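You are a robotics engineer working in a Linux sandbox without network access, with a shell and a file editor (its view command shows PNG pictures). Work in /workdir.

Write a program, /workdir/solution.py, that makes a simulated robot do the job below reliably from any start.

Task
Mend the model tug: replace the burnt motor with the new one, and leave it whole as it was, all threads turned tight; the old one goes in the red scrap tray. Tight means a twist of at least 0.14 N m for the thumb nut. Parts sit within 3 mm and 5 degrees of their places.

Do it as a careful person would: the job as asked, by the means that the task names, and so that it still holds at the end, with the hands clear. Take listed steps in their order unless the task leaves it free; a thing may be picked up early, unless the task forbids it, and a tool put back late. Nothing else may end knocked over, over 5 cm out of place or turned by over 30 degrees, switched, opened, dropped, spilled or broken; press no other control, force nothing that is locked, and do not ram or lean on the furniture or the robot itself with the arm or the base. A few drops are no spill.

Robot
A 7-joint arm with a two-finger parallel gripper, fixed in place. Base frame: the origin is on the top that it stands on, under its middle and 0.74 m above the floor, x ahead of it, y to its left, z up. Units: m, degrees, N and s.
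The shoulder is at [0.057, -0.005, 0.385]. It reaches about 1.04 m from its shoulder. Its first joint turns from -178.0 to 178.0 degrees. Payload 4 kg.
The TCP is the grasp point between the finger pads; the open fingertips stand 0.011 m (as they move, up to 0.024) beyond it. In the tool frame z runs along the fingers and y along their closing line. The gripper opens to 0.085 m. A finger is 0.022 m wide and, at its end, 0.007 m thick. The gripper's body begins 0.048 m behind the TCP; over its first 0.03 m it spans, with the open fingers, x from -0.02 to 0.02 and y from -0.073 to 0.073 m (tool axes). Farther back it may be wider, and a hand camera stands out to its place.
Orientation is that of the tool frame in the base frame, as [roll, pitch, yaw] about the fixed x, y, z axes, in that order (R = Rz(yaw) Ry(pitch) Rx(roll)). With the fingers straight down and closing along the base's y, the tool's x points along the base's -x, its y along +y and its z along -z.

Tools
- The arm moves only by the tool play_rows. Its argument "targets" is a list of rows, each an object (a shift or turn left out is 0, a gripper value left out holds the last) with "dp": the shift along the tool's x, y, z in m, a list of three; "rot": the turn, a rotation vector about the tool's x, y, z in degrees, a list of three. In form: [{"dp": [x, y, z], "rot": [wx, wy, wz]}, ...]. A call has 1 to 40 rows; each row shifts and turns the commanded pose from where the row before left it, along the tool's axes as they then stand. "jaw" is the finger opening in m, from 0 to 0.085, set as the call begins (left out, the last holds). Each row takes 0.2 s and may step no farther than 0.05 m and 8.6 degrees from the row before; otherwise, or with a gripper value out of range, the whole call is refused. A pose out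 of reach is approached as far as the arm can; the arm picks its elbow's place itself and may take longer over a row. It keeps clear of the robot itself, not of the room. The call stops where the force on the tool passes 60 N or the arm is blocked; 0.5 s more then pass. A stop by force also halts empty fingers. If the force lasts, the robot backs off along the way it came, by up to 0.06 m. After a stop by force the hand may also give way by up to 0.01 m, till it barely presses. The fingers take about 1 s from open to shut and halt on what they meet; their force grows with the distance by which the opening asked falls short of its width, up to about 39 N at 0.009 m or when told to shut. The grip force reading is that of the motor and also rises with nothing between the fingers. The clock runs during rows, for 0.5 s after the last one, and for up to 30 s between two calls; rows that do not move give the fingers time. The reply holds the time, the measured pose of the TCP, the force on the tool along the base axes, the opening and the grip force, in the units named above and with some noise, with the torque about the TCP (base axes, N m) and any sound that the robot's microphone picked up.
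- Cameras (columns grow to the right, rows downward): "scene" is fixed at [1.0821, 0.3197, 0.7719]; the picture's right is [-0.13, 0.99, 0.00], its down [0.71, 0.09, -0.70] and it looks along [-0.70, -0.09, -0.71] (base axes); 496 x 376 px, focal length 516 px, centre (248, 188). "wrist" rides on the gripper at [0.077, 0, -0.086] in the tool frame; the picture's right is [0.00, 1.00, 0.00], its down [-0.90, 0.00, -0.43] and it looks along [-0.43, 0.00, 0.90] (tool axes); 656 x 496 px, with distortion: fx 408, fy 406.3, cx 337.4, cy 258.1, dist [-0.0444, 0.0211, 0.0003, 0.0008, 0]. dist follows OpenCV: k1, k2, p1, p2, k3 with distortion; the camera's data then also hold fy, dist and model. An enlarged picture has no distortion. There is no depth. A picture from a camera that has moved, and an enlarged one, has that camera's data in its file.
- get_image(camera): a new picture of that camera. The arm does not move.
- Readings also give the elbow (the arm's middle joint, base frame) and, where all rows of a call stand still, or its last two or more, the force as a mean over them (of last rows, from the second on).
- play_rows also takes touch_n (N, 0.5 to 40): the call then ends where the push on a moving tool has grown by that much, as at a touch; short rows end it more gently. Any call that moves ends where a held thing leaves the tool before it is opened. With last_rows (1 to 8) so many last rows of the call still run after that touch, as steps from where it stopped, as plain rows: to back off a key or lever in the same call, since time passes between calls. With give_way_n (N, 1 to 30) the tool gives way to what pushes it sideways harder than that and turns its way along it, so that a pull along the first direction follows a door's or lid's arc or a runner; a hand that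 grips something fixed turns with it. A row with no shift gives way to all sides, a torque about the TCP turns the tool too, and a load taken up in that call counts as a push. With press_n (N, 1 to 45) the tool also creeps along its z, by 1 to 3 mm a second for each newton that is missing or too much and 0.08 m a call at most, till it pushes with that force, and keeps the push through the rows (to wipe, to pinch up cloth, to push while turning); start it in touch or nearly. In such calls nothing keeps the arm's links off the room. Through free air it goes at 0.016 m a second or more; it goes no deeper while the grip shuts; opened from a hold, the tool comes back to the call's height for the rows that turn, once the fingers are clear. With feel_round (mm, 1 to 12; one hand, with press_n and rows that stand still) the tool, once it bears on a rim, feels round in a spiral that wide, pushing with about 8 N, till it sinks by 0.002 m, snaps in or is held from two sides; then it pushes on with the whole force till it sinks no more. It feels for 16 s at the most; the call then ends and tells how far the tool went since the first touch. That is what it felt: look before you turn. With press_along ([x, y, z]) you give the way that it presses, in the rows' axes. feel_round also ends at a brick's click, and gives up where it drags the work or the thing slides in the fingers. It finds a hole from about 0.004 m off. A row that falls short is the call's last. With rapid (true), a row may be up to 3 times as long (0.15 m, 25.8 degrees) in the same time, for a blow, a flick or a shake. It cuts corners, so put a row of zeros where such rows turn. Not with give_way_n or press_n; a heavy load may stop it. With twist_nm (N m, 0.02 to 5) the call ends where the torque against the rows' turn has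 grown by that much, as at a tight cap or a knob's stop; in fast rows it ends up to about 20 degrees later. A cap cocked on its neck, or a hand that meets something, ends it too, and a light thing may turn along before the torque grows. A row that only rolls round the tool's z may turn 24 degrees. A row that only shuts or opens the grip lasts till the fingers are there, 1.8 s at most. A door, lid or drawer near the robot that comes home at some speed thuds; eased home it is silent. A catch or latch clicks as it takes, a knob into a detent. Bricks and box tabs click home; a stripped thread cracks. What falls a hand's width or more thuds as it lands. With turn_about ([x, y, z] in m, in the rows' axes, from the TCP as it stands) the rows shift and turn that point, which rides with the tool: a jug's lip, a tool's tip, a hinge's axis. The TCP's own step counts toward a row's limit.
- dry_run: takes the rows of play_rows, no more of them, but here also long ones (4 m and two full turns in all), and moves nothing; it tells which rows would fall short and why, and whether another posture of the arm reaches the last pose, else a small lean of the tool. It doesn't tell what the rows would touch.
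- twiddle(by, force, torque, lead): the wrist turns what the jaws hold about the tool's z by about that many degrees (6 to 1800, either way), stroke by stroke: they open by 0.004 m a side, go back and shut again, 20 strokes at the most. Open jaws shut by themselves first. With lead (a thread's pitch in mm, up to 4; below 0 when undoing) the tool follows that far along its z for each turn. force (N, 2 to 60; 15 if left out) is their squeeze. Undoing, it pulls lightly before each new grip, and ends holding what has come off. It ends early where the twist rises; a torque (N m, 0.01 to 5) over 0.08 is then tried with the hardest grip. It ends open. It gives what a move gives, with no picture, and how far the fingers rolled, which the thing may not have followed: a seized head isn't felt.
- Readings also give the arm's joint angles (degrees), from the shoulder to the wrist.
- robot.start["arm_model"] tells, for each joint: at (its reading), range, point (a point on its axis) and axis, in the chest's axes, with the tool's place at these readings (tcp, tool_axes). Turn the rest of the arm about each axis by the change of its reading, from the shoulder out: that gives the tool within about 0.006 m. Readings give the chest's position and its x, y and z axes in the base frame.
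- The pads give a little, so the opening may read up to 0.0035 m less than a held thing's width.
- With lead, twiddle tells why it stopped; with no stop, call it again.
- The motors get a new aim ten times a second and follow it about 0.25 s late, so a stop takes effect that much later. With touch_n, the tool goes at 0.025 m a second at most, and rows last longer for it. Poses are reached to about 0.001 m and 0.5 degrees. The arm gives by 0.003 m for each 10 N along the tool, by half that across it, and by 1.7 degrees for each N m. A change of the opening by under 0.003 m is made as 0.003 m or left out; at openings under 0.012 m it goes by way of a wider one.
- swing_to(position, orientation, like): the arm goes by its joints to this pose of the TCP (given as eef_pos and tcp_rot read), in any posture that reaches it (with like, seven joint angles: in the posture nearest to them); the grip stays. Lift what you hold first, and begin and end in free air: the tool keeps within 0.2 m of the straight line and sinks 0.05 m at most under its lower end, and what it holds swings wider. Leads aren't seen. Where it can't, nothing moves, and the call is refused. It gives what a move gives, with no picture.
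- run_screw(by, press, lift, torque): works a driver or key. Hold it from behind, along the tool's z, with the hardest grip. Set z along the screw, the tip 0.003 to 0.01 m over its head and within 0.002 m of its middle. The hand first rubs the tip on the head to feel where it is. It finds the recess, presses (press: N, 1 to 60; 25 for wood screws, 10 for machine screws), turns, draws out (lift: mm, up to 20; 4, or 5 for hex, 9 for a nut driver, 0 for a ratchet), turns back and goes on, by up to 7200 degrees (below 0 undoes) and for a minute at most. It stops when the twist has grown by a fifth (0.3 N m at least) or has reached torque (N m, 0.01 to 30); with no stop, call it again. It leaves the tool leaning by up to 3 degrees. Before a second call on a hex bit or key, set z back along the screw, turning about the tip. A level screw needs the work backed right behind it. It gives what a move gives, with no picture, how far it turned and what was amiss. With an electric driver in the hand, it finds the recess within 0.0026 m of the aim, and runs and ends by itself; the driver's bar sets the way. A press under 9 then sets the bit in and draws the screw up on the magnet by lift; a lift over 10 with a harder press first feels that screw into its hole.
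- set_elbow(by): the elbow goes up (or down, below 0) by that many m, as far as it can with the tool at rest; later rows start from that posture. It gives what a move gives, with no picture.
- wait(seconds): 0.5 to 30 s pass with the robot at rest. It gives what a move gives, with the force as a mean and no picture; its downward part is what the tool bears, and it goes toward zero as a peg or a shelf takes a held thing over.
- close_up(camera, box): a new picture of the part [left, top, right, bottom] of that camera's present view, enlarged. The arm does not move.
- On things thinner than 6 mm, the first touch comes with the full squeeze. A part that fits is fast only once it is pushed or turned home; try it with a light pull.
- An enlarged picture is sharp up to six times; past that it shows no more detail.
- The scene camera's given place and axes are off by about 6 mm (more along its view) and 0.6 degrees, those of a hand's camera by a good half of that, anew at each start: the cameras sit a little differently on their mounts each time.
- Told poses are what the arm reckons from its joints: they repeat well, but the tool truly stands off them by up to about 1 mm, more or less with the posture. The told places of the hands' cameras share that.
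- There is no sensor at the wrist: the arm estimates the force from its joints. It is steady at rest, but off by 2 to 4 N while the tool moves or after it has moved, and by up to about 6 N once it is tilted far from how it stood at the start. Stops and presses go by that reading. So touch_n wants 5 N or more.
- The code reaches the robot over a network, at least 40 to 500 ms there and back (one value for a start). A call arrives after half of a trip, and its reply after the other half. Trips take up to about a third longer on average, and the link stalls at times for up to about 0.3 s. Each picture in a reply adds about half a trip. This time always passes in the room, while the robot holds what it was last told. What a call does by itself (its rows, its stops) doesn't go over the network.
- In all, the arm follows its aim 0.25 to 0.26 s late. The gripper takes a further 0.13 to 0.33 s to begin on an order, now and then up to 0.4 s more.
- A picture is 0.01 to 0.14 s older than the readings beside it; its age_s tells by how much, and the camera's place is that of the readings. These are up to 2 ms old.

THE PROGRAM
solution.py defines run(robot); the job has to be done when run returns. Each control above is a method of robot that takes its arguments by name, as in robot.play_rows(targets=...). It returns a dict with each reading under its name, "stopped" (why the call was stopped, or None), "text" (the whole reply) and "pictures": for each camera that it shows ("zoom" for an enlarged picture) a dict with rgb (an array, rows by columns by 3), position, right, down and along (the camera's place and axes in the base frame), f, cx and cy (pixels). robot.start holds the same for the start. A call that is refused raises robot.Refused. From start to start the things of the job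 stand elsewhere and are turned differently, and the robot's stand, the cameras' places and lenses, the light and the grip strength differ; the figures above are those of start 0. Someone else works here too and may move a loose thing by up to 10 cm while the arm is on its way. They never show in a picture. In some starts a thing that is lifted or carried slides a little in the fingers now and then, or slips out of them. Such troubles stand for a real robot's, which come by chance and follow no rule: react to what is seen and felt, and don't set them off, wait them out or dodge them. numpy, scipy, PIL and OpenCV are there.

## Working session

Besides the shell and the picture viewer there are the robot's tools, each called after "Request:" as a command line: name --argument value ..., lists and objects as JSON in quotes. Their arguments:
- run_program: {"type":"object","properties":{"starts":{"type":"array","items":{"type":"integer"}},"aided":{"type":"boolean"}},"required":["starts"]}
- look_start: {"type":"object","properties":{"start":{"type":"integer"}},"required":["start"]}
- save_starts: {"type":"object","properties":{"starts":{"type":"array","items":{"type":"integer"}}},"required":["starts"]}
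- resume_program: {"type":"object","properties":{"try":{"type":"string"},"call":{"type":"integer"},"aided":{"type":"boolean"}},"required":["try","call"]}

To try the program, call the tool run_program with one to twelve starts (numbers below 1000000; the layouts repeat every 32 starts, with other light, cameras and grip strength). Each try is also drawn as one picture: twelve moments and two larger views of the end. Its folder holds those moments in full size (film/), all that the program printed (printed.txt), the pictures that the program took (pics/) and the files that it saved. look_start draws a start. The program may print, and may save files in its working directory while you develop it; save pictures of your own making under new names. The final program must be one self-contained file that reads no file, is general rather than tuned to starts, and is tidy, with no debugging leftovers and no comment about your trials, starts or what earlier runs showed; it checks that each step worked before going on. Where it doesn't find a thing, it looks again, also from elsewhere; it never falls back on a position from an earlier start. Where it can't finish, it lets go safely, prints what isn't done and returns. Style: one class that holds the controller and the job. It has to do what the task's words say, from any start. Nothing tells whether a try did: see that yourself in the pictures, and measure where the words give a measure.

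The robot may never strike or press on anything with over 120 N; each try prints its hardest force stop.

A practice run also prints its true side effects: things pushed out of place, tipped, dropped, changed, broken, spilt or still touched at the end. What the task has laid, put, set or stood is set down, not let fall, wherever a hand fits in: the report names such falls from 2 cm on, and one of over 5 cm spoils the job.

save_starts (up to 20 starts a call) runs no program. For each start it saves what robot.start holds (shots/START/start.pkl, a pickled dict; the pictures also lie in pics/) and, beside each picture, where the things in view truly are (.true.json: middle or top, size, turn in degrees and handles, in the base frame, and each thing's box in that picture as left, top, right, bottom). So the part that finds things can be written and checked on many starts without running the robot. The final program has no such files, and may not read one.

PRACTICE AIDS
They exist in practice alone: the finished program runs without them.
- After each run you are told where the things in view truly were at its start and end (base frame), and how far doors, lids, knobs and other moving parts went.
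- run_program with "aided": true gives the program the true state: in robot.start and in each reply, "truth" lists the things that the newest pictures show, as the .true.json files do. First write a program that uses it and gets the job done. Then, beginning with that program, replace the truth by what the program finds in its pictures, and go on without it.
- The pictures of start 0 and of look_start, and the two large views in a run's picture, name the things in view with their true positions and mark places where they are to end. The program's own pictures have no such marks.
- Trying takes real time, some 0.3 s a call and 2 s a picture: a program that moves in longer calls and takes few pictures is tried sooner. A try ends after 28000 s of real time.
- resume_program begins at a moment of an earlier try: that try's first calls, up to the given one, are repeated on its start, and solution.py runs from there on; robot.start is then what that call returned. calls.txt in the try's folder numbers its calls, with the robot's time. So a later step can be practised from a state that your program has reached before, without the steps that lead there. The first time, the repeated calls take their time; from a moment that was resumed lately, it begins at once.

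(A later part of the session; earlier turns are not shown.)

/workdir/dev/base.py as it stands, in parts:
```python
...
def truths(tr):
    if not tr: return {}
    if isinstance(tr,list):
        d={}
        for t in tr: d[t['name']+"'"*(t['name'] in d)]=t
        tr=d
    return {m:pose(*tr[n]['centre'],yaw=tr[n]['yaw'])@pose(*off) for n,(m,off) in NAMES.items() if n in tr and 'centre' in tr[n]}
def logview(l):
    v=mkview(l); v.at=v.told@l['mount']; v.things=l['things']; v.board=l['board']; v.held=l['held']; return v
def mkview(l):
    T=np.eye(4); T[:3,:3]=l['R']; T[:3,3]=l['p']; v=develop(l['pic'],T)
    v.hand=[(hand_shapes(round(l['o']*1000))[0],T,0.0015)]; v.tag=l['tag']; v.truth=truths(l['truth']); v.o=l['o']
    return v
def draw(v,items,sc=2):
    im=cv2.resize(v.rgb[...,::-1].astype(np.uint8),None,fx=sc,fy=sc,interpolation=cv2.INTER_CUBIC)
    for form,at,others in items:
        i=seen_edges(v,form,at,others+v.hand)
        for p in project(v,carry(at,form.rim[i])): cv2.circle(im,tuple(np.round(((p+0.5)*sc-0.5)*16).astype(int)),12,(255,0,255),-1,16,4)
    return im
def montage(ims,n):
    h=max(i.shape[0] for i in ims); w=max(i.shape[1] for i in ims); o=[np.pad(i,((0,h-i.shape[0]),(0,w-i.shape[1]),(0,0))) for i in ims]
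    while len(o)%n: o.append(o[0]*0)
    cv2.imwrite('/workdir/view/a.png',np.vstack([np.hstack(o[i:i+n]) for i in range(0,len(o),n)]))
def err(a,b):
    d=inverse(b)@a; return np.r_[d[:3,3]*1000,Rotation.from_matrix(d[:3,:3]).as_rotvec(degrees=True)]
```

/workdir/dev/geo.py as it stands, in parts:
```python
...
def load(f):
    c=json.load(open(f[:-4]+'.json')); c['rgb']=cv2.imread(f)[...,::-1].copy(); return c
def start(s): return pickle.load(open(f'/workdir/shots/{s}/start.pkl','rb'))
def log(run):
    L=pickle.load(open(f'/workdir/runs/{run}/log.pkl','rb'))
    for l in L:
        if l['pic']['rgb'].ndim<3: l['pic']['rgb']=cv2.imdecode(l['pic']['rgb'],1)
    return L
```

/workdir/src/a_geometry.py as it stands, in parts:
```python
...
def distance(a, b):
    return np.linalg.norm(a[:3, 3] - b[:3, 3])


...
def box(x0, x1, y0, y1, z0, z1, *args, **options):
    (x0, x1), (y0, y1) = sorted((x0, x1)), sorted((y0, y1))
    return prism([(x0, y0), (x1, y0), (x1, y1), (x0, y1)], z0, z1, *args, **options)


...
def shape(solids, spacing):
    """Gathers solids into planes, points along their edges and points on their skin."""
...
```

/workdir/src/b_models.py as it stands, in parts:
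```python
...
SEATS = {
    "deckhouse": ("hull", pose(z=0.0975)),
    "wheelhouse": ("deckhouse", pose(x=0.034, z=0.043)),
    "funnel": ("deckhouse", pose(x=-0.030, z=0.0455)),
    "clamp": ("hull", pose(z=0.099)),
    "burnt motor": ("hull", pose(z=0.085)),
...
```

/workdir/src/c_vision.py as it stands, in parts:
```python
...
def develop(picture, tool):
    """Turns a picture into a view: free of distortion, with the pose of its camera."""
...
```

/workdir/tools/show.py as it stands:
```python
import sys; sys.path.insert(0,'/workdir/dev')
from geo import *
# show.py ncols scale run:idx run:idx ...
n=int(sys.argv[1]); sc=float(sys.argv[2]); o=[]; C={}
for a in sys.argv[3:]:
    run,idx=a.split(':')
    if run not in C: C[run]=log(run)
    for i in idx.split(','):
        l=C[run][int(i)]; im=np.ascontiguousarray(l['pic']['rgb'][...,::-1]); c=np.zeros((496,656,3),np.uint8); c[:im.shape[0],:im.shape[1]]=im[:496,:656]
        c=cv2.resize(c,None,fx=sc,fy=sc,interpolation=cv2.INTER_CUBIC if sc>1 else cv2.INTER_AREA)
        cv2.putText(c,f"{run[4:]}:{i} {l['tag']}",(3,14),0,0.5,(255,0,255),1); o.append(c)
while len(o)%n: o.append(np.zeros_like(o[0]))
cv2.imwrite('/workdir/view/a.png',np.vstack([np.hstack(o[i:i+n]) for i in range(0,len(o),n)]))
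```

View /workdir/runs/023_start102/film.png

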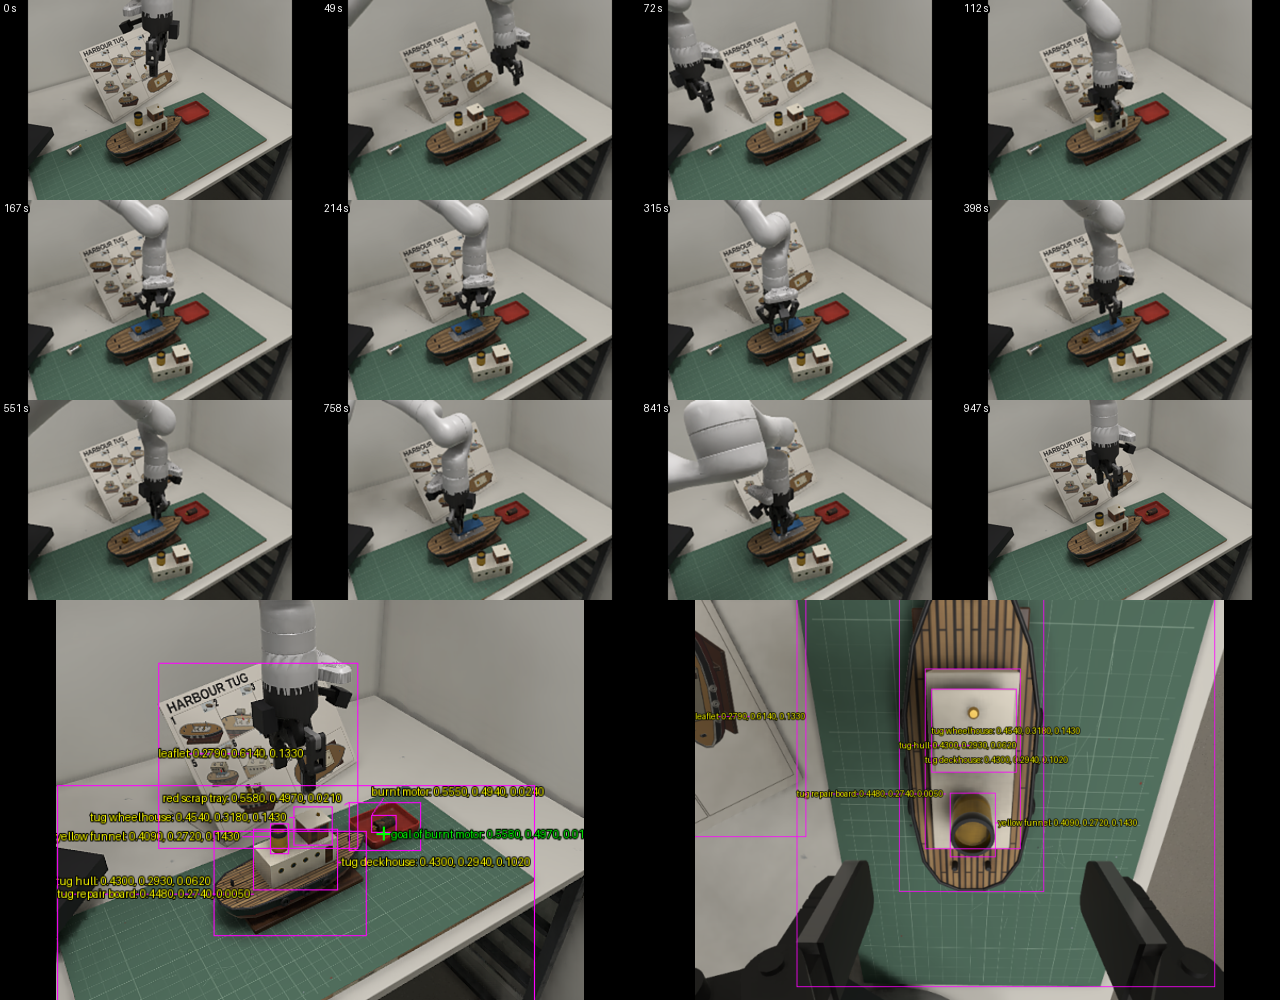

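```bash
cd /workdir && cat > dev/check.py <<'E'
"""check.py runs... : last true pose of the hidden parts relative to the hull (aided logs), hull drift"""
exec(open('/workdir/dev/base.py').read())
for r in sys.argv[1:]:
    L=pickle.load(open(f'{r}/log.pkl','rb')); last={}; h0=None; drift=[]; m0=None; m1=None
    for l in L:
        tr=truths(l['truth'])
        if 'new motor' in tr and tr['new motor'][2,3]<0.025 and not l['held']:
            if m0 is None: m0=tr['new motor']
            if m1 is None and distance(m0,tr['new motor'])>0.03: m1=tr['new motor']
        if 'hull' not in tr: continue
        if h0 is None: h0=tr['hull']
        drift.append((l['tag'],err(tr['hull'],h0)))
        for n,a in tr.items():
            if n in('new motor','clamp','deckhouse'): last[n]=err(a,tr['hull']@SEATS[n][1])
            if 'nut' in n:
                k='fore nut' if (inverse(tr['hull'])@a)[0,3]>0 else 'aft nut'; last[k]=err(a,tr['hull']@SEATS[k][1])
    print(r[5:],' '.join(f"{n}{np.round(e[[0,1,2]+([5] if 'nut' not in n else [])],0).astype(int)}" for n,e in sorted(last.items())),'shove',None if m1 is None else (m0[:2,3],m1[:2,3]-m0[:2,3]))
    print('   drift',' '.join(f"{t}:{e[0]:.0f},{e[1]:.0f}" for t,e in drift[::8]+drift[-1:]))
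E
python dev/check.py runs/023_*; grep -n "calibrate\|find_tug" runs/023_start99/detail.txt | cut -c1-200; awk '$1>570' runs/023_start99/detail.txt | cut -c1-200;  awk '$1>430 && $1<470' runs/023_start117/detail.txt | cut -c1-200; awk '$1>840 && $1<880' runs/023_start96/detail.txt | cut -c1-200; python tools/show.py 3 0.8 023_start99:52,53,54,55,56,57
```

```text
023_start102 aft nut[0 0 0] clamp[0 0 0 0] deckhouse[1 1 0 0] fore nut[0 0 0] new motor[1 1 0 0] shove None
   drift 0:0,0 72:0,0 136:0,0 261:1,-1 358:1,-4 433:1,-4 498:1,-4 546:1,-4 652:1,-4 716:1,-4 839:1,-4 937:1,-4 945:1,-4
023_start105 aft nut[0 1 0] clamp[ 0  0  0 -1] deckhouse[0 0 0 0] fore nut[-1  0  0] new motor[ 0  1  0 -1] shove None
   drift 0:0,0 68:0,0 130:0,0 251:0,0 352:1,-2 420:1,-2 473:1,-2 516:1,-2 625:1,-2 689:1,-2 810:1,-2 902:2,-2 910:2,-2
023_start106 aft nut[0 0 0] clamp[0 0 0 0] deckhouse[0 0 0 0] fore nut[0 0 0] new motor[ 1 -1  0  0] shove (array([0.34, 0.27]), array([-0.06, -0.04]))
   drift 0:0,-0 74:0,-0 155:0,-0 253:-1,0 365:-1,0 480:-1,0 541:-1,0 617:-1,0 673:-1,0 740:-1,0 860:-2,-1 970:-2,-1 1140:-2,-1 1171:-2,-1
023_start109 aft nut[-1  0  0] clamp[ 0  0  0 -1] deckhouse[0 0 0 0] fore nut[ 0 -1  0] new motor[ 0  0  0 -1] shove None
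   drift 0:0,-0 68:0,-0 132:0,-0 245:-1,-1 346:-1,-2 420:-1,-2 470:-1,-2 516:-1,-2 631:-1,-2 701:-1,-2 842:0,-3 950:0,-3 957:0,-3
023_start113 aft nut[0 0 0] clamp[-1  1  0  0] deckhouse[0 0 0 0] fore nut[0 0 0] new motor[1 1 0 0] shove (array([0.35, 0.29]), array([-0.06, -0.05]))
   drift 12:0,-0 83:0,-0 154:0,-0 283:-1,1 388:-1,1 473:-1,1 548:-1,1 610:-1,1 665:-1,1 773:-1,1 866:-1,0 986:-1,0 1117:-1,0 1136:-1,0
023_start117 aft nut[0 0 0] clamp[0 0 0 0] deckhouse[1 1 0 0] fore nut[0 0 0] new motor[0 0 0 0] shove (array([0.24, 0.17]), array([ 0.15, -0.06]))
   drift 0:0,0 66:0,0 124:0,0 243:0,0 338:1,-1 406:1,-1 462:1,-1 503:1,-1 545:1,-1 661:1,-1 722:1,-1 842:1,-1 906:1,-1
023_start96 aft nut[0 1 0] clamp[0 0 0 0] deckhouse[0 0 0 0] fore nut[1 0 0] new motor[ 1 -1  0 -1] shove None
   drift 0:0,-0 70:0,-0 140:0,-0 269:-1,-1 371:0,-3 449:0,-3 509:0,-3 561:0,-3 674:0,-3 744:0,-3 876:1,-4 984:1,-4 990:1,-4
023_start99 aft nut[-45  13 -31] clamp[-176  107  -85   14] deckhouse[ -13 -138  -62  -16] fore nut[ 46 -13 -31] new motor[-325   -9  -65 -173] shove (array([0.17, 0.24]), array([-0.05, -0.05]))
   drift 11:0,0 72:0,0 156:0,0 238:0,0 364:0,0 506:0,-3 575:0,-3 644:0,-3 644:0,-3
1:   0.0 find_tug #0 -> [0.7387 (84.8 501.7 0.0|0.0 0.0 90.3)]  cpu4
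3:  11.1 find_tug #1 -> [0.4729 (-22.6 -6.7 0.0|0.0 0.0 179.4)]  cpu4
7:  35.5 calibrate [#1 #2 #3 #4] (-22.6 -6.7 0.0|0.0 0.0 179.4) -> [(-496.1 84.7 4.6|0.8 0.2 -91.3) (-24.5 -8.8 0.0|0.0 0.0 -179.3) 3.166]  cpu3
8:  35.5 find_tug #5 -> [0.7515 (-0.4 -0.0 0.0|0.0 0.0 0.1)]  cpu3
10:  50.8 find_tug #6 -> [0.7767 (12.4 -5.6 0.0|0.0 0.0 -0.3)]  cpu4
14:  72.2 calibrate [#6 #7 #8 #9] (12.4 -5.6 0.0|0.0 0.0 -0.3) -> [(-499.1 86.4 4.8|-0.0 0.1 -90.1) (8.8 -9.2 0.0|0.0 0.0 -0.6) 0.2146]  cpu2
 574.7 travel (231.9 52.1 68.1|179.9 -8.0 -0.1) -> None j7 -18 pred -2 
 574.7 lower 0.0681 [8 8] -> 0.0012 [-2.4, -2.4, 0.8] 
 574.7 track #49 tray (234.4 51.4 0.0|-0.0 -0.0 -0.1)  -> [0.6457 (235.0 51.1 0.0|-0.0 0.0 -0.0)]  
 574.7 track_held #49 burnt motor (234.2 49.1 50.1|-0.0 -0.1 -0.3)  -> [0.6364 (234.2 49.0 49.7|0.1 -1.2 -0.7)]  
 579.9 lower 0.0436 [7 7] 0.004 -> -0.0001995 [-2.5, -2.1, 3.8] 
 583.4 track #50 tray (235.0 51.1 0.0|-0.0 0.0 -0.0)  -> [0.6611 (235.0 51.1 0.0|-0.0 0.0 -0.0)]  
 583.4 track #50 burnt motor (235.0 51.1 23.9|-0.0 0.0 -0.0)  -> [0.6083 (236.3 50.9 23.9|-0.0 -0.0 -0.3)]  
 583.4 put burnt motor tray (-510.5 91.9 23.9|0.0 0.0 -89.8) -> None  
 583.4 bring burnt motor tray -> None  cpu2
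 583.4 plan new motor seat mat -> [grip w24 c0 hull (-510.5 91.9 85.0|0.0 0.0 -89.8)]  
 590.8 travel (29.9 -20.8 159.1|-180.0 0.0 -86.8) 0.04 -> None j7 -106 pred -81 
 590.8 track #51 hull (0.4 -2.4 -0.0|-0.0 -0.0 1.0)  -> [0.7133 (0.1 -2.3 -0.0|-0.0 -0.0 1.0)]  
 590.8 track #51 new motor (29.7 -20.7 104.9|0.0 -0.0 -86.8)  -> [0.4155 (42.6 -14.7 104.9|0.0 -0.0 -89.5)]  
 590.8 pick new motor grip w24 c0 !! InterruptedError('the new motor is not where it was')
 598.6 travel (29.7 -20.7 250.0|180.0 0.0 -5.6) 0.085 -> None j7 -31 pred 0 
 598.6 seek [#52] new motor  [. (0.0 0.0 0.0|0.0 0.0 -0.0)] -> [[0.7668 (-272.7 -72.2 19.9|-0.0 -0.0 -167.6)] [0.5486 (-268.1 -73.2 21.8|90.0 0.0 -164.0)] [0.5055 (39.4 -126.0 87.4|90.7 0.6 -14.9)]]  
 607.5 travel (-259.1 -78.2 103.9|-176.5 9.4 -3.4) 0.085 -> None j7 -41 pred 20 
 615.2 travel (-272.7 -72.2 105.2|180.0 0.0 -73.7) 0.085 -> None j7 -112 pred -49 
 615.2 seek [#53 #54] new motor  [. (-272.7 -72.2 19.9|-0.0 -0.0 -167.6)] -> [[0.5627 (-289.7 -216.6 21.9|90.0 -0.0 -179.9)] [0.4551 (-308.9 -216.6 21.9|90.0 -0.0 179.9)] [0.4492 (-312.6 -218.1 19.9|-
 615.2 seek [#54 #53] new motor  [. (-272.7 -72.2 19.9|-0.0 -0.0 -167.6)] -> [[0.3512 (-384.9 -154.1 21.8|90.0 0.0 90.0)] [0.3243 (-468.6 -16.4 30.0|30.0 90.0 0.0)] [0.3177 (-448.1 -26.3 19.9|0.0 0.0 
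 627.2 travel (0.0 -120.0 230.0|180.0 0.0 -16.6) 0.085 -> None j7 -31 pred 0 
 627.2 seek [#55] new motor  [. (0.0 0.0 0.0|0.0 0.0 -0.0)] -> [[0.8317 (36.9 -136.3 84.9|0.0 -0.0 -15.4)] [0.8159 (37.2 -134.6 83.8|90.0 0.0 -15.3)] [0.6007 (-381.3 -121.4 21.8|90.0 -0.0 -90.2)]]  cp
 636.3 travel (36.9 -136.3 170.2|180.0 0.0 32.9) 0.085 -> None j7 14 pred 50 
 644.5 travel (36.9 -136.3 170.2|180.0 0.0 -67.1) 0.085 -> None j7 -76 pred -50 
 644.5 seek [#56 #57] new motor  [. (36.9 -136.3 84.9|0.0 -0.0 -15.4)] -> [[0.5051 (13.3 -139.6 84.4|91.8 -7.8 164.7)] [0.3985 (21.5 -411.9 30.0|9.4 90.0 0.0)] [0.3885 (41.1 -146.5 81.9|-0.0 -0.0 -11.
 644.5 seek [#57 #56] new motor  [. (36.9 -136.3 84.9|0.0 -0.0 -15.4)] -> [[0.5734 (52.5 152.0 21.9|90.0 0.0 0.4)] [0.4955 (52.6 154.8 19.9|0.0 0.0 179.9)] [0.4104 (52.8 152.1 21.9|90.0 0.0 179.4)]]  
 644.5 track #56 deckhouse (-10.2 -139.8 35.5|-0.0 -0.0 -15.1)  -> [0.8246 (-10.2 -140.1 35.5|-0.0 -0.0 -15.0)]  
 644.5 track #56 wheelhouse (22.6 -148.4 78.5|-0.0 -0.0 -14.9)  -> [0.7603 (22.5 -148.5 78.5|0.0 0.0 -15.0)]  
 644.5 track #56 funnel (-39.2 -131.9 81.0|-0.0 0.0 -15.1)  -> [0.8384 (-39.1 -132.1 81.0|-0.0 -0.0 -15.1)]  
 644.5 locate new motor -> None  cpu21
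 644.5 plan new motor seat mat !! RuntimeError('there is no way to move the new motor')
 644.5 bring new motor seat !! RuntimeError('there is no way to move the new motor')
 430.2 lower 0.03887 [10 10] -> -0.001167 [-0.5, -0.4, 1.3] 
 434.0 track #44 new motor (-224.8 45.6 19.9|0.0 -0.0 63.7)  -> [0.7175 (-225.6 46.0 19.9|0.0 -0.0 64.1)]  
 434.0 take_up new motor -> None  
 436.2 lift 0.015 14 -> False  
 436.2 pick new motor grip w24 c0 -> None  
 440.9 travel (2.4 -0.8 129.1|-179.9 8.1 -0.3) -> None j7 -23 pred 6 
 440.9 lower 0.1291 [8 8] -> 0.001 [0.2, -0.6, 0.2] 
 440.9 track #45 hull (-0.3 -0.2 0.0|0.0 -0.0 0.2)  -> [0.6893 (-0.6 -0.4 0.0|0.0 -0.0 0.3)]  
 440.9 track_held #45 new motor (-0.8 0.3 111.0|-0.1 0.1 0.2)  -> [0.652 (-1.3 0.1 111.3|-0.4 -0.4 0.3)]  
 444.8 lower 0.1188 [8 8] -> 3.67e-05 [-0.6, -1.6, 0.1] 
 444.8 track #46 hull (-0.6 -0.4 0.0|0.0 -0.0 0.3)  -> [0.6911 (-0.9 -0.3 0.0|0.0 -0.0 0.3)]  
 444.8 track_held #46 new motor (-0.5 -0.3 100.0|0.3 -0.3 0.3)  -> [0.6841 (-0.5 -0.0 100.0|0.3 -0.3 0.4)]  
 450.1 lower 0.1038 [8 20] 0.004 -> 0.002939 [-0.3, -1.8, 13.3] 
 450.1 put new motor hull (-509.6 95.5 85.0|0.0 0.0 -45.3) !! InterruptedError('the new motor stops 3 mm short of its place')
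 450.1 plan new motor seat mat -> [grip w24 c0 None (-160.0 -100.0 19.9|0.0 0.0 -30.0)]  
 454.4 travel (-157.6 -102.4 63.7|-179.6 8.6 -30.6) -> None j7 -38 pred -3 
 454.4 lower 0.06366 [8 8] -> -0.001061 [-0.1, 0.1, 1.3] 
 454.4 track_held #47 new motor (-160.5 -100.1 43.8|0.2 -0.4 -29.6)  -> [0.7066 (-160.4 -99.9 45.0|0.3 2.8 -29.7)]  
 459.5 lower 0.03765 [7 7] 0.004 -> 0.001252 [-0.3, -0.4, 0.6] 
 461.7 track #48 new motor (-160.0 -100.0 19.9|0.0 0.0 -30.0)  -> [0.6199 (-160.1 -99.0 19.9|-0.0 -0.0 -30.3)]  
 461.7 put new motor None (-160.0 -100.0 19.9|0.0 0.0 -30.0) -> None  
 461.7 plan new motor seat mat -> [grip w24 c0 hull (-509.6 95.5 85.0|0.0 0.0 -45.3)]  
 463.4 travel (-160.1 -99.0 74.1|180.0 -0.0 -30.3) 0.04 -> None j7 -45 pred -4 
 463.4 track #49 new motor (-160.1 -99.0 19.9|-0.0 -0.0 -30.3)  -> [0.647 (-160.0 -98.9 19.9|0.0 0.0 -30.5)]  
 468.4 lower 0.03905 [10 10] -> -0.001354 [-0.7, -1.1, 1.9] 
 848.3 track #78 hull (1.2 -3.0 -0.0|-0.0 -0.0 0.8)  -> [0.6892 (1.1 -3.2 -0.0|-0.0 -0.0 0.8)]  
 848.3 see_nut aft nut -> 0.000514  
 867.2 travel (-38.7 -16.8 167.3|180.0 0.0 142.4) 0.033 !! InterruptedError('the arm did not get there')
 867.2 tighten aft nut !! InterruptedError('the arm did not get there')
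 869.5 travel (-38.7 -16.8 167.3|180.0 0.0 142.4) 0.033 -> None j7 115 pred 157 
 869.5 track #79 hull (1.1 -3.2 -0.0|-0.0 -0.0 0.8)  -> [0.7591 (1.3 -3.4 -0.0|-0.0 -0.0 0.8)]  
 869.5 see_nut aft nut -> -9.581e-05  
 874.2 lower 0.1322 [10 10] -> 0.0009965 [-0.5, -1.2, 0.7] 
 875.8 track #80 hull (1.3 -3.4 -0.0|-0.0 -0.0 0.8)  -> [0.7955 (1.1 -3.0 -0.0|-0.0 -0.0 0.9)]  
 875.8 see_nut aft nut -> -2.45e-05  
```

View /workdir/view/a.png

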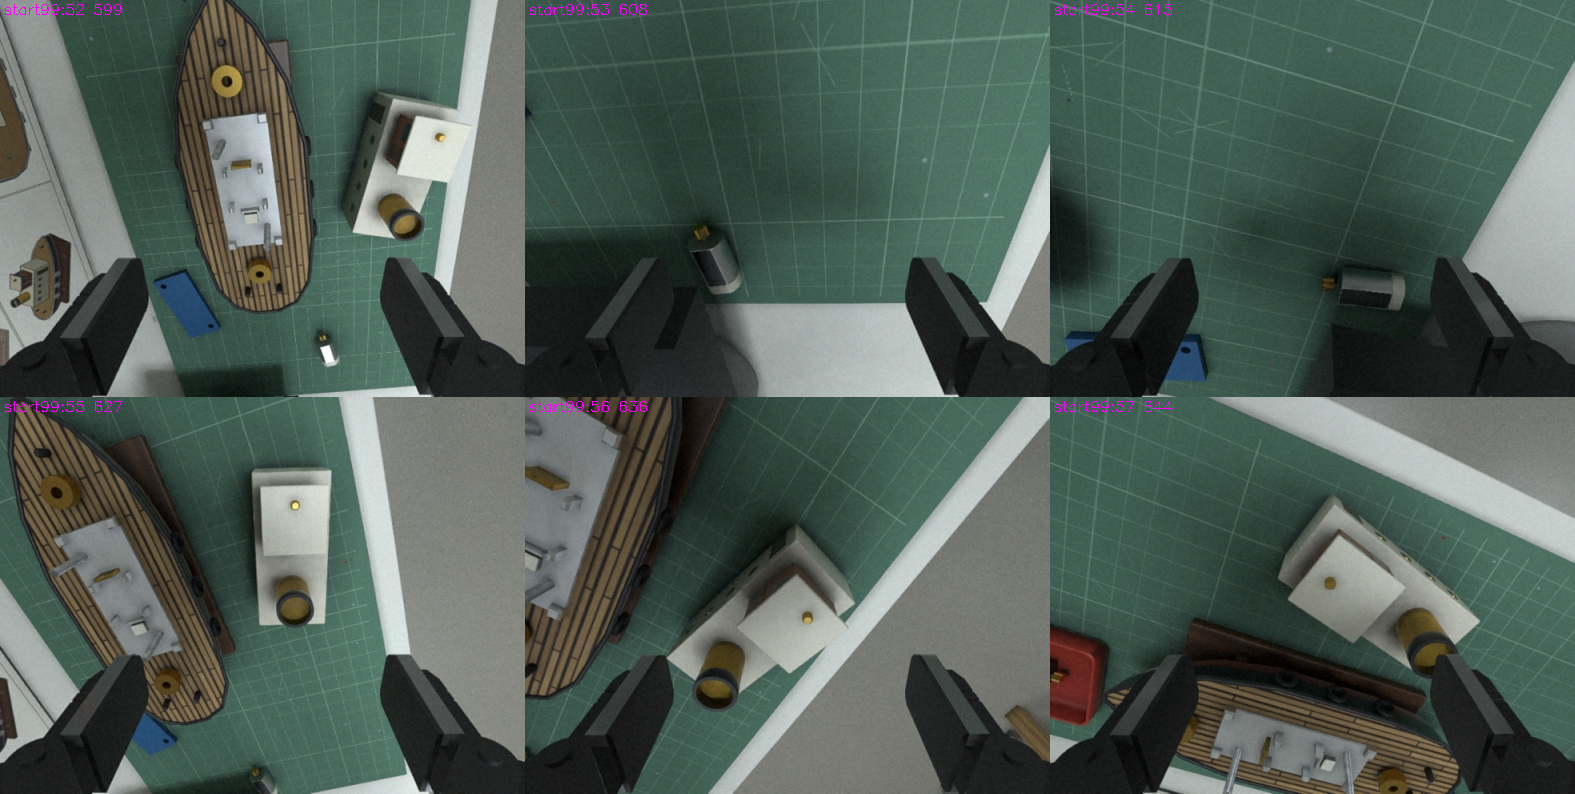

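View /workdir/runs/023_start99/film.png

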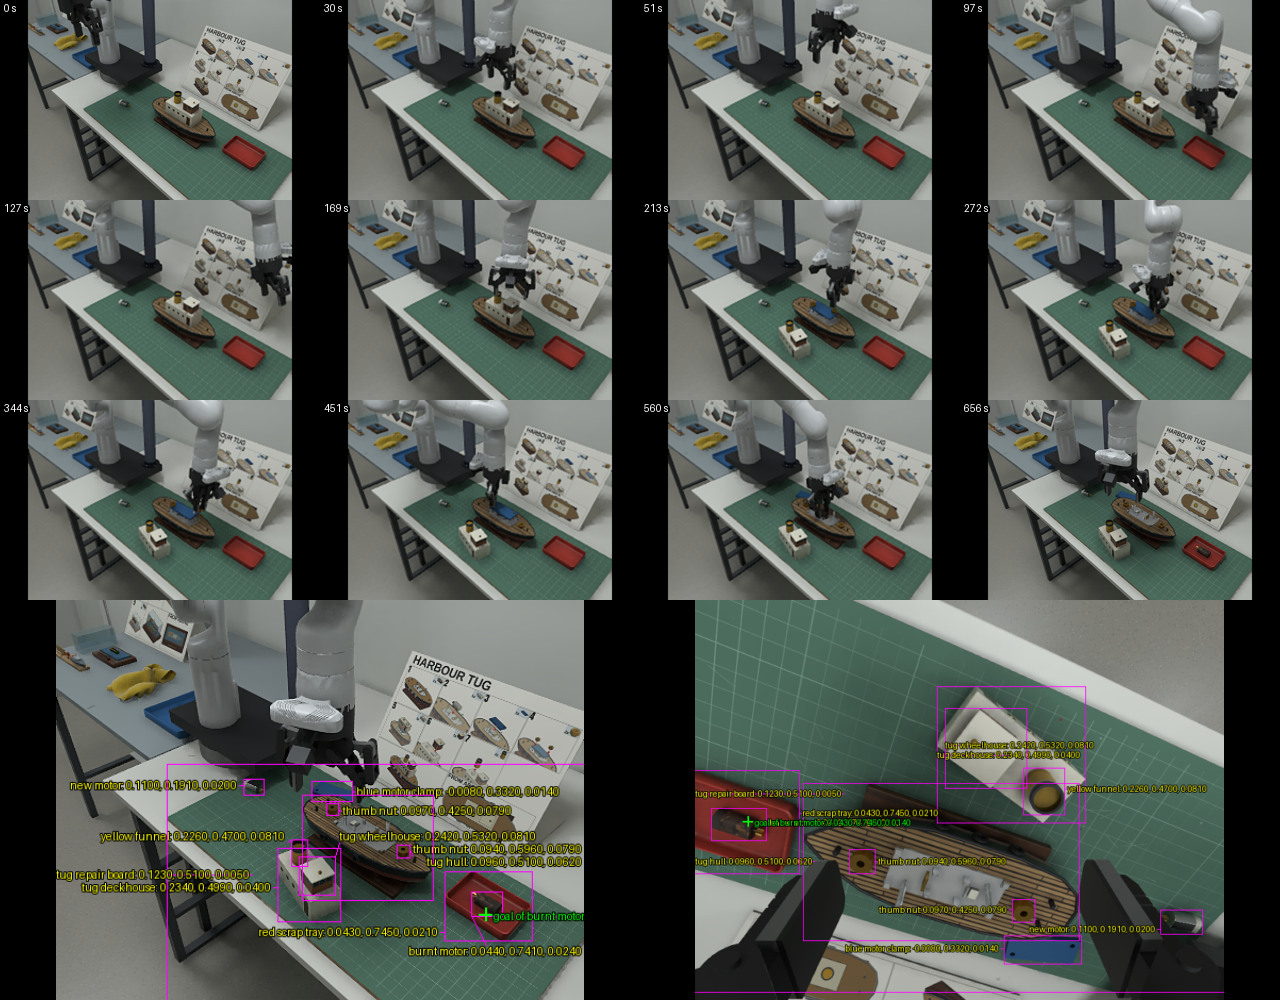

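```bash
cd /workdir
cat > /tmp/a.py <<'E'
exec(open('/workdir/dev/base.py').read())
o=[]
for s in range(32):
    t=json.load(open(glob.glob(f'shots/{s}/pics/*scene*.true.json')[0]))
    t=t if isinstance(t,list) else t.get('things',t)
    m=[x for x in t if x['name']=='new motor']
    if m: c=m[0]['centre']; o.append(f"{s}:({c[0]:.2f},{c[1]:.2f}) r{np.hypot(*c[:2]):.2f} y{m[0]['yaw']:.0f}")
    else: o.append(f'{s}:-')
print('  '.join(o))
plate=shape([box(-120,120,-126,220,66,100,'dark')],4)
ims=[]
for run,idx in (('023_start99',(0,53,54)),):
    L=geo.log(run)
    for i in idx:
        v=logview(L[i]) if i else mkview(L[i]); v.rgb=255*(v.rgb/255)**0.5; v.hand=[]; ims.append(draw(v,[(plate,np.eye(4),[])],1))
for s in (3,6,9,11,1,4):
    S=geo.start(s); v=develop(S['pictures']['scene'],np.eye(4)); v.rgb=255*(v.rgb/255)**0.5; ims.append(draw(v,[(plate,np.eye(4),[])],1.3))
montage(ims,3)
E
python /tmp/a.py; awk '$1>72 && $1<170' runs/023_start99/detail.txt | grep "seek\|locate" | cut -c1-230
```

```text
0:(0.31,0.25) r0.40 y-167  1:(0.32,-0.11) r0.34 y-37  2:(0.15,-0.29) r0.33 y82  3:(0.16,0.24) r0.29 y-78  4:(0.28,-0.17) r0.33 y24  5:(0.28,-0.12) r0.30 y117  6:(0.19,0.21) r0.28 y-121  7:(0.28,0.38) r0.47 y41  8:(0.05,-0.23) r0.24 y-44  9:(0.03,0.30) r0.30 y70  10:(0.33,0.27) r0.43 y28  11:(0.26,-0.12) r0.29 y44  12:(0.27,-0.19) r0.33 y-11  13:(0.39,0.06) r0.39 y62  14:(0.49,0.14) r0.51 y-128  15:(0.36,0.07) r0.37 y14  16:(0.30,-0.16) r0.35 y-92  17:(0.36,0.30) r0.47 y-115  18:(0.04,0.30) r0.30 y-103  19:(0.05,0.32) r0.32 y-31  20:(0.00,0.33) r0.33 y-162  21:(0.24,0.16) r0.29 y109  22:(0.35,0.06) r0.36 y61  23:(0.34,0.28) r0.44 y104  24:(0.20,0.35) r0.41 y-177  25:(0.32,0.26) r0.42 y148  26:(0.27,-0.11) r0.30 y-61  27:(0.05,0.50) r0.50 y-65  28:(0.21,0.31) r0.37 y-44  29:(0.05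,0.47) r0.48 y-99  30:(0.36,0.08) r0.37 y-34  31:(0.44,0.09) r0.45 y84
  72.2 seek [#5] tray  [. (0.0 0.0 0.0|0.0 0.0 -0.0)] -> [[0.5646 (233.4 55.0 -0.0|-0.0 -0.0 0.4)] [0.5645 (233.4 55.0 -0.0|-0.0 -0.0 0.3)] [0.564 (233.4 55.0 -0.0|-0.0 -0.0 0.4)]]  cpu2
  72.2 seek [#6] tray  [. (0.0 0.0 0.0|0.0 0.0 -0.0)] -> [[0.08711 (134.3 39.4 0.0|0.0 0.0 79.9)] [0.06268 (108.6 19.9 -0.0|0.0 -0.0 -0.3)] [0.06096 (-109.4 20.4 -0.0|0.0 0.0 -2.6)]]  
  72.2 seek [#5] new motor  [. (0.0 0.0 0.0|0.0 0.0 -0.0)] -> [[0.5866 (396.6 61.0 30.0|-60.5 90.0 0.0)] [0.5706 (394.4 63.8 30.0|-3.0 90.0 0.0)] [0.5109 (-274.2 -71.7 19.4|-17.0 1.2 -168.0)]]  cpu2
  72.2 seek [#6] new motor  [. (0.0 0.0 0.0|0.0 0.0 -0.0)] -> [[0.2965 (74.3 -22.5 83.8|90.0 -0.0 179.9)] [0.2638 (74.8 -21.7 81.9|-0.0 -0.0 179.1)] [0 (42.4 19.4 81.9|0.0 0.0 0.2)]]  cpu3
  87.6 seek [#10] tray  [. (0.0 0.0 0.0|0.0 0.0 -0.0)] -> [[0.7722 (234.4 51.2 -0.0|0.0 -0.0 -0.0)] [0.772 (234.4 51.2 -0.0|0.0 -0.0 -0.0)] [0.7719 (234.4 51.2 -0.0|0.0 -0.0 -0.0)]]  cpu2
 104.9 seek [#11 #12] tray  [. (234.4 51.2 -0.0|0.0 -0.0 -0.0)] -> [[0.722 (234.4 51.4 0.0|-0.0 -0.0 -0.1)] [0.7219 (234.4 51.4 0.0|-0.0 0.0 -0.0)] [0.7218 (234.4 51.4 0.0|-0.0 0.0 -0.1)]]  cpu2
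 104.9 seek [#12 #11] tray  [. (234.4 51.2 -0.0|0.0 -0.0 -0.0)] -> [[0.6544 (234.8 51.0 0.0|0.0 0.0 -0.0)] [0.6544 (234.8 51.0 0.0|0.0 0.0 -0.0)] [0.6541 (234.8 51.0 0.0|0.0 0.0 -0.0)]]  cpu2
 104.9 locate tray -> None  cpu7
 115.3 seek [#13] new motor  [. (0.0 0.0 0.0|0.0 0.0 -0.0)] -> [[0.4724 (278.8 171.0 19.9|-0.0 0.0 -86.6)] [0.4415 (279.0 162.8 30.0|9.9 90.0 0.0)] [0.407 (282.7 171.1 21.9|90.0 0.0 -87.5)]]  cpu3
 133.2 seek [#14 #15] new motor  [. (278.8 171.0 19.9|-0.0 0.0 -86.6)] -> [[0.4383 (113.0 211.6 19.9|0.0 -0.0 -48.5)] [0.3465 (122.5 197.5 30.0|-24.4 90.0 0.0)] [0.3217 (127.6 192.2 19.9|-0.0 0.0 74.4)]]  cpu3
 133.2 seek [#15 #14] new motor  [. (278.8 171.0 19.9|-0.0 0.0 -86.6)] -> [[0.3611 (231.4 349.3 19.9|0.0 -0.0 -151.3)] [0.3396 (217.2 327.5 19.9|-0.0 0.0 -14.0)] [0.2851 (129.9 206.8 21.9|90.0 -0.0 -49.3)]]  cpu3
 146.8 seek [#16] new motor  [. (0.0 0.0 0.0|0.0 0.0 -0.0)] -> [[0.7853 (44.0 -20.6 81.9|-0.0 -0.0 -0.8)] [0.7581 (-272.2 -71.9 19.9|-0.0 -0.0 -167.9)] [0.6373 (44.3 -20.6 104.9|0.0 0.0 -2.8)]]  cpu3
 160.8 seek [#17 #18] new motor  [. (44.0 -20.6 81.9|-0.0 -0.0 -0.8)] -> [[0.4903 (-231.8 -214.2 21.8|90.0 0.0 -0.8)] [0.4681 (29.2 -18.9 104.9|-0.0 -0.0 -87.8)] [0.3227 (32.1 -30.6 81.9|-15.8 3.0 0.6)]]  cpu4
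 160.8 seek [#18 #17] new motor  [. (44.0 -20.6 81.9|-0.0 -0.0 -0.8)] -> [[0.1945 (13.9 363.3 21.8|90.0 0.0 -28.4)] [0 (19.9 379.5 19.9|-0.0 -0.0 -104.7)] [0 (17.7 375.0 19.9|-0.0 -0.0 -60.8)]]  cpu3
 160.8 locate new motor -> None  cpu22
```

View /workdir/view/a.png

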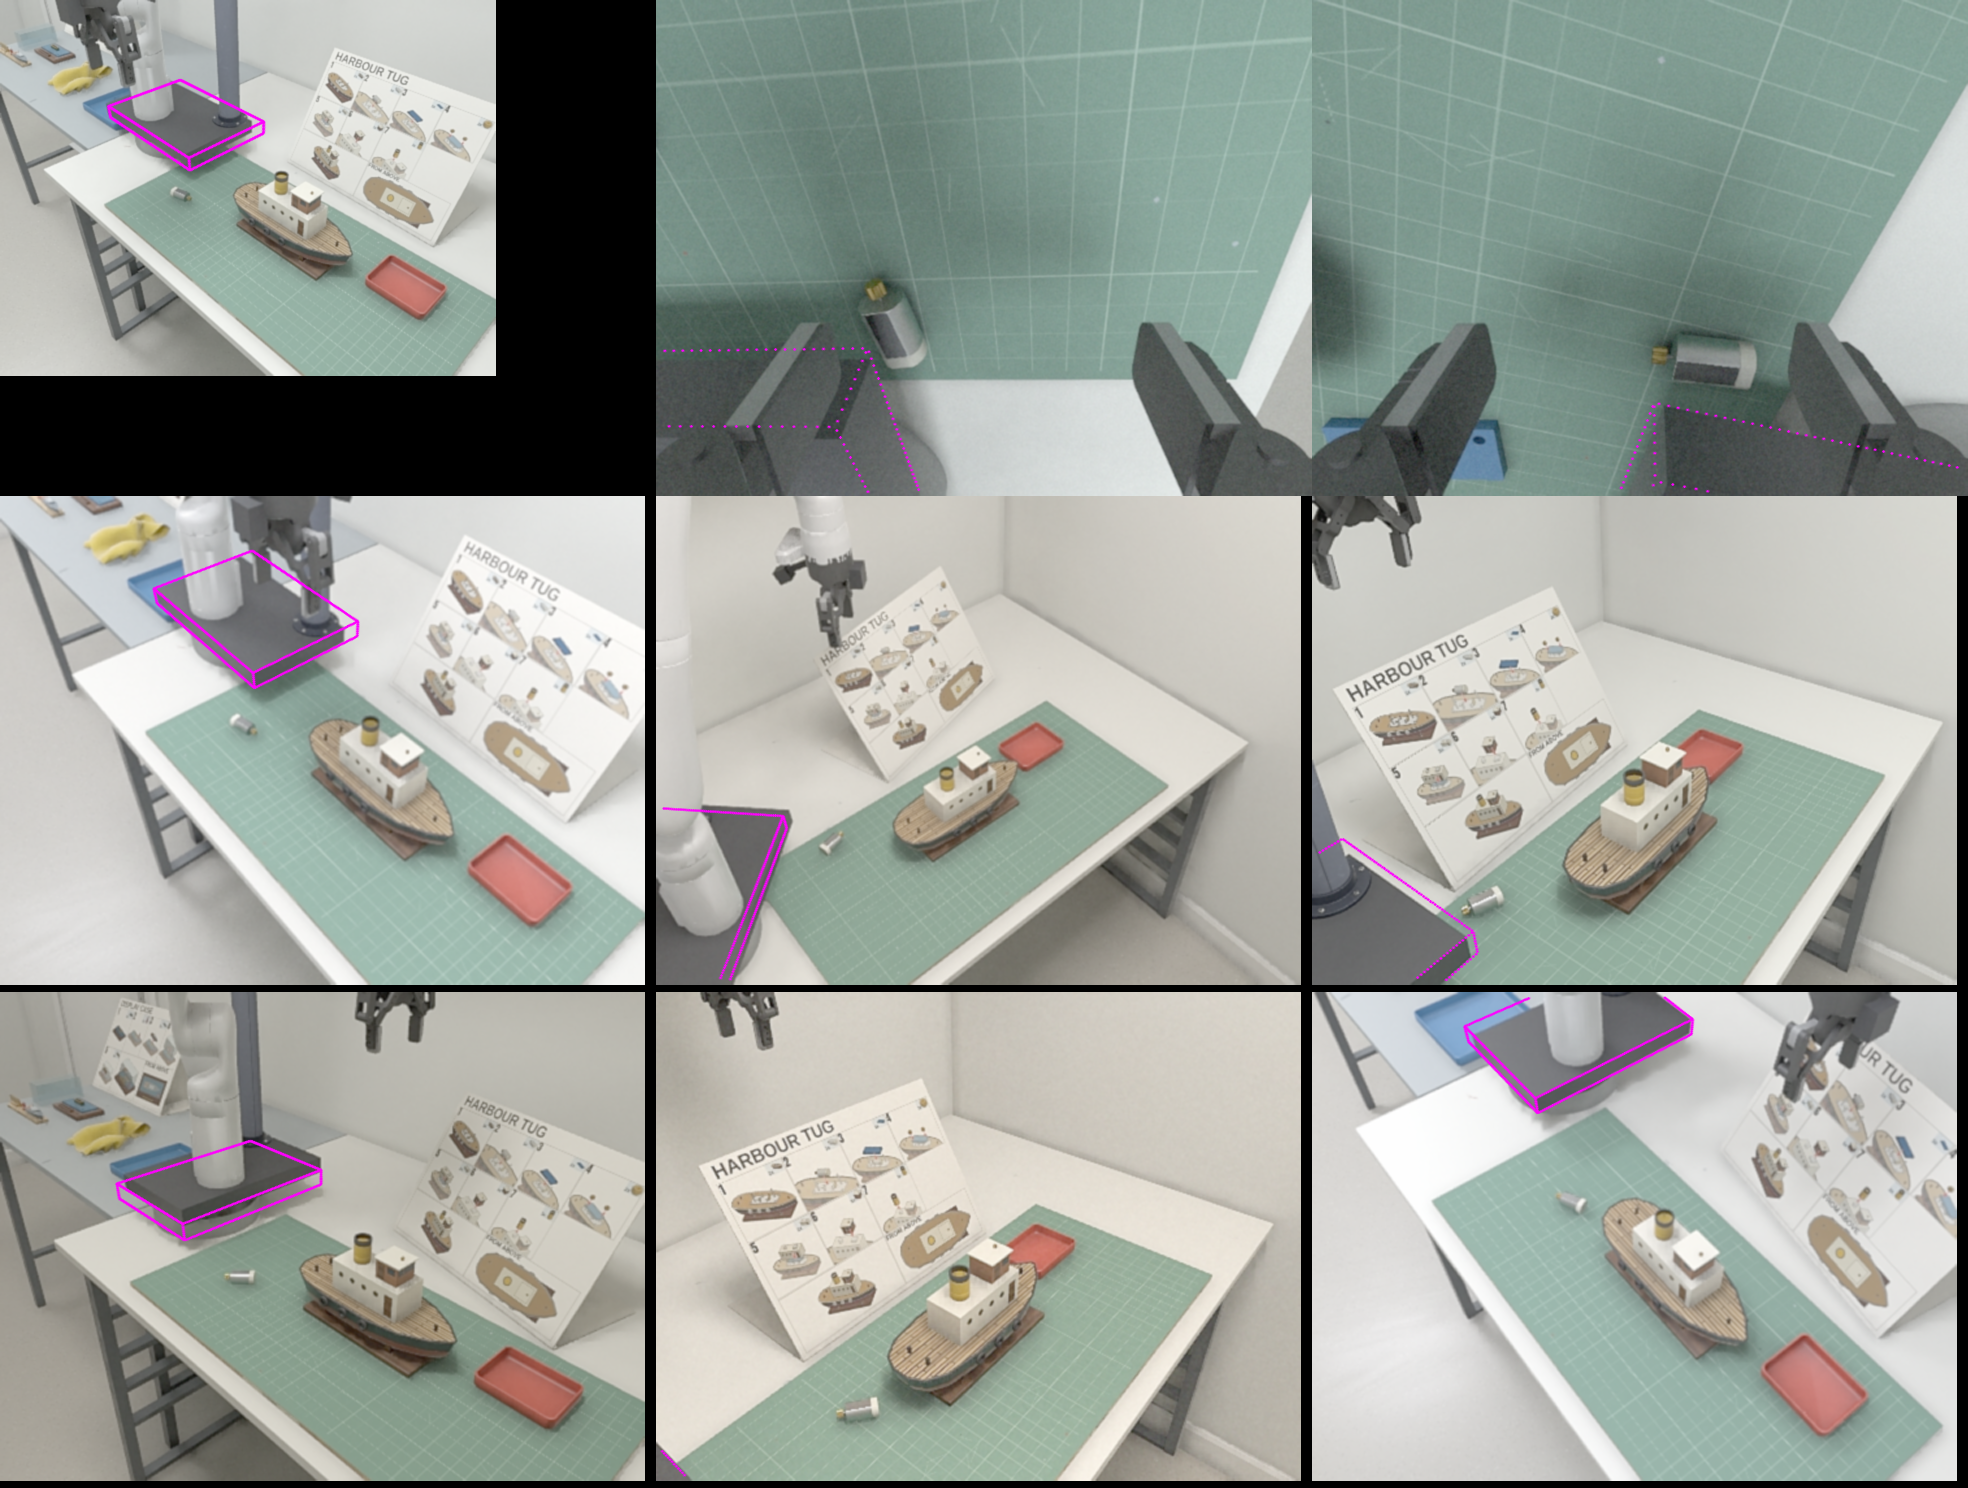

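```bash
cd /workdir && ls shots | sort -n | tr '\n' ' '; cat > /tmp/a.py <<'E'
exec(open('/workdir/dev/base.py').read())
import os
S=geo.start(11); print({k:v for k,v in S.items() if k not in('pictures','text')})
print(' '.join(f"{s}:{geo.start(s)['chest position']}" for s in sorted(map(int,os.listdir('shots')))))
E
python /tmp/a.py
```

```text
0 1 2 3 4 5 6 7 8 9 10 11 12 13 14 15 16 17 18 19 20 21 22 23 24 25 26 27 28 29 30 31 {'stopped': None, 't': 0.0, 'eef_pos': [0.4099, 0.0866, 0.4137], 'tcp_rot': [-180.0, 0.1, 179.9], 'wrist_force': [-0.2, -0.2, 0.1], 'moment': [0.02, -0.07, -0.01], 'opening': 0.0852, 'grip_force': 0.0, 'joint angles': [-42.0, 23.9, -78.8, 95.4, 23.8, 80.5, 139.9], 'elbow': [0.1751, -0.118, 0.7719], 'chest position': [-0.0, 0.0, 0.3848], 'chest axes': [[1.0, -0.0004, 0.0], [0.0004, 1.0, 0.0], [0.0, 0.0, 1.0]], 'arm_model': {'at': [-41.97, 23.87, -78.84, 95.38, 23.77, 80.46, 139.92], 'range': [[-175.0, 175.0], [-126.0, 126.0], [-175.0, 175.0], [2.0, 145.0], [-175.0, 175.0], [-117.0, 117.0], [-175.0, 175.0]], 'point': [[0.06, 0.0, -0.1283], [0.0564, -0.004, 0.0], [0.1154, -0.0657, 0.1924], [0.1753, -0.1179, 0.3873], [0.3295, 0.019, 0.3557], [0.4094, 0.0862, 0.3384], [0.4097, 0.0865, 0.1709]], 'axis': [[0.0, 0.0, 1.0], [0.6687, 0.7435, 0.0], [-0.3009, 0.2706, -0.9145], [-0.5376, 0.7439, 0.397], [-0.756, -0.6338, 0.1637], [-0.6425, 0.7663, -0.0007], [-0.002, -0.0008, 1.0]], 'slides': [False, False, False, False, False, False, False], 'tcp': [0.4099, 0.0866, 0.0289], 'tool_axes': [[-1.0, 0.0017, -0.002], [0.0017, 1.0, 0.0008], [0.002, 0.0008, -1.0]]}}
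0:[-0.0001, -0.0, 0.385] 1:[0.0001, 0.0001, 0.385] 2:[-0.0002, 0.0001, 0.3849] 3:[-0.0001, 0.0, 0.3847] 4:[0.0002, 0.0001, 0.3849] 5:[-0.0001, 0.0001, 0.385] 6:[-0.0001, 0.0002, 0.3849] 7:[-0.0001, 0.0001, 0.3847] 8:[0.0, -0.0001, 0.3847] 9:[0.0, 0.0001, 0.3847] 10:[0.0, 0.0001, 0.385] 11:[-0.0, 0.0, 0.3848] 12:[0.0, -0.0, 0.3848] 13:[-0.0001, 0.0001, 0.385] 14:[0.0, -0.0001, 0.3848] 15:[0.0001, -0.0001, 0.3847] 16:[-0.0001, 0.0001, 0.3847] 17:[0.0001, -0.0001, 0.3848] 18:[-0.0001, -0.0, 0.3849] 19:[0.0001, 0.0, 0.3847] 20:[-0.0, -0.0002, 0.3848] 21:[0.0, 0.0, 0.3848] 22:[-0.0001, 0.0001, 0.3848] 23:[-0.0001, 0.0001, 0.3849] 24:[0.0003, 0.0003, 0.3848] 25:[0.0, 0.0001, 0.3847] 26:[0.0, -0.0002, 0.3848] 27:[-0.0001, 0.0, 0.3849] 28:[0.0001, 0.0, 0.3849] 29:[-0.0, -0.0001, 0.3847] 30:[-0.0002, 0.0, 0.3849] 31:[0.0001, -0.0, 0.3848]
```

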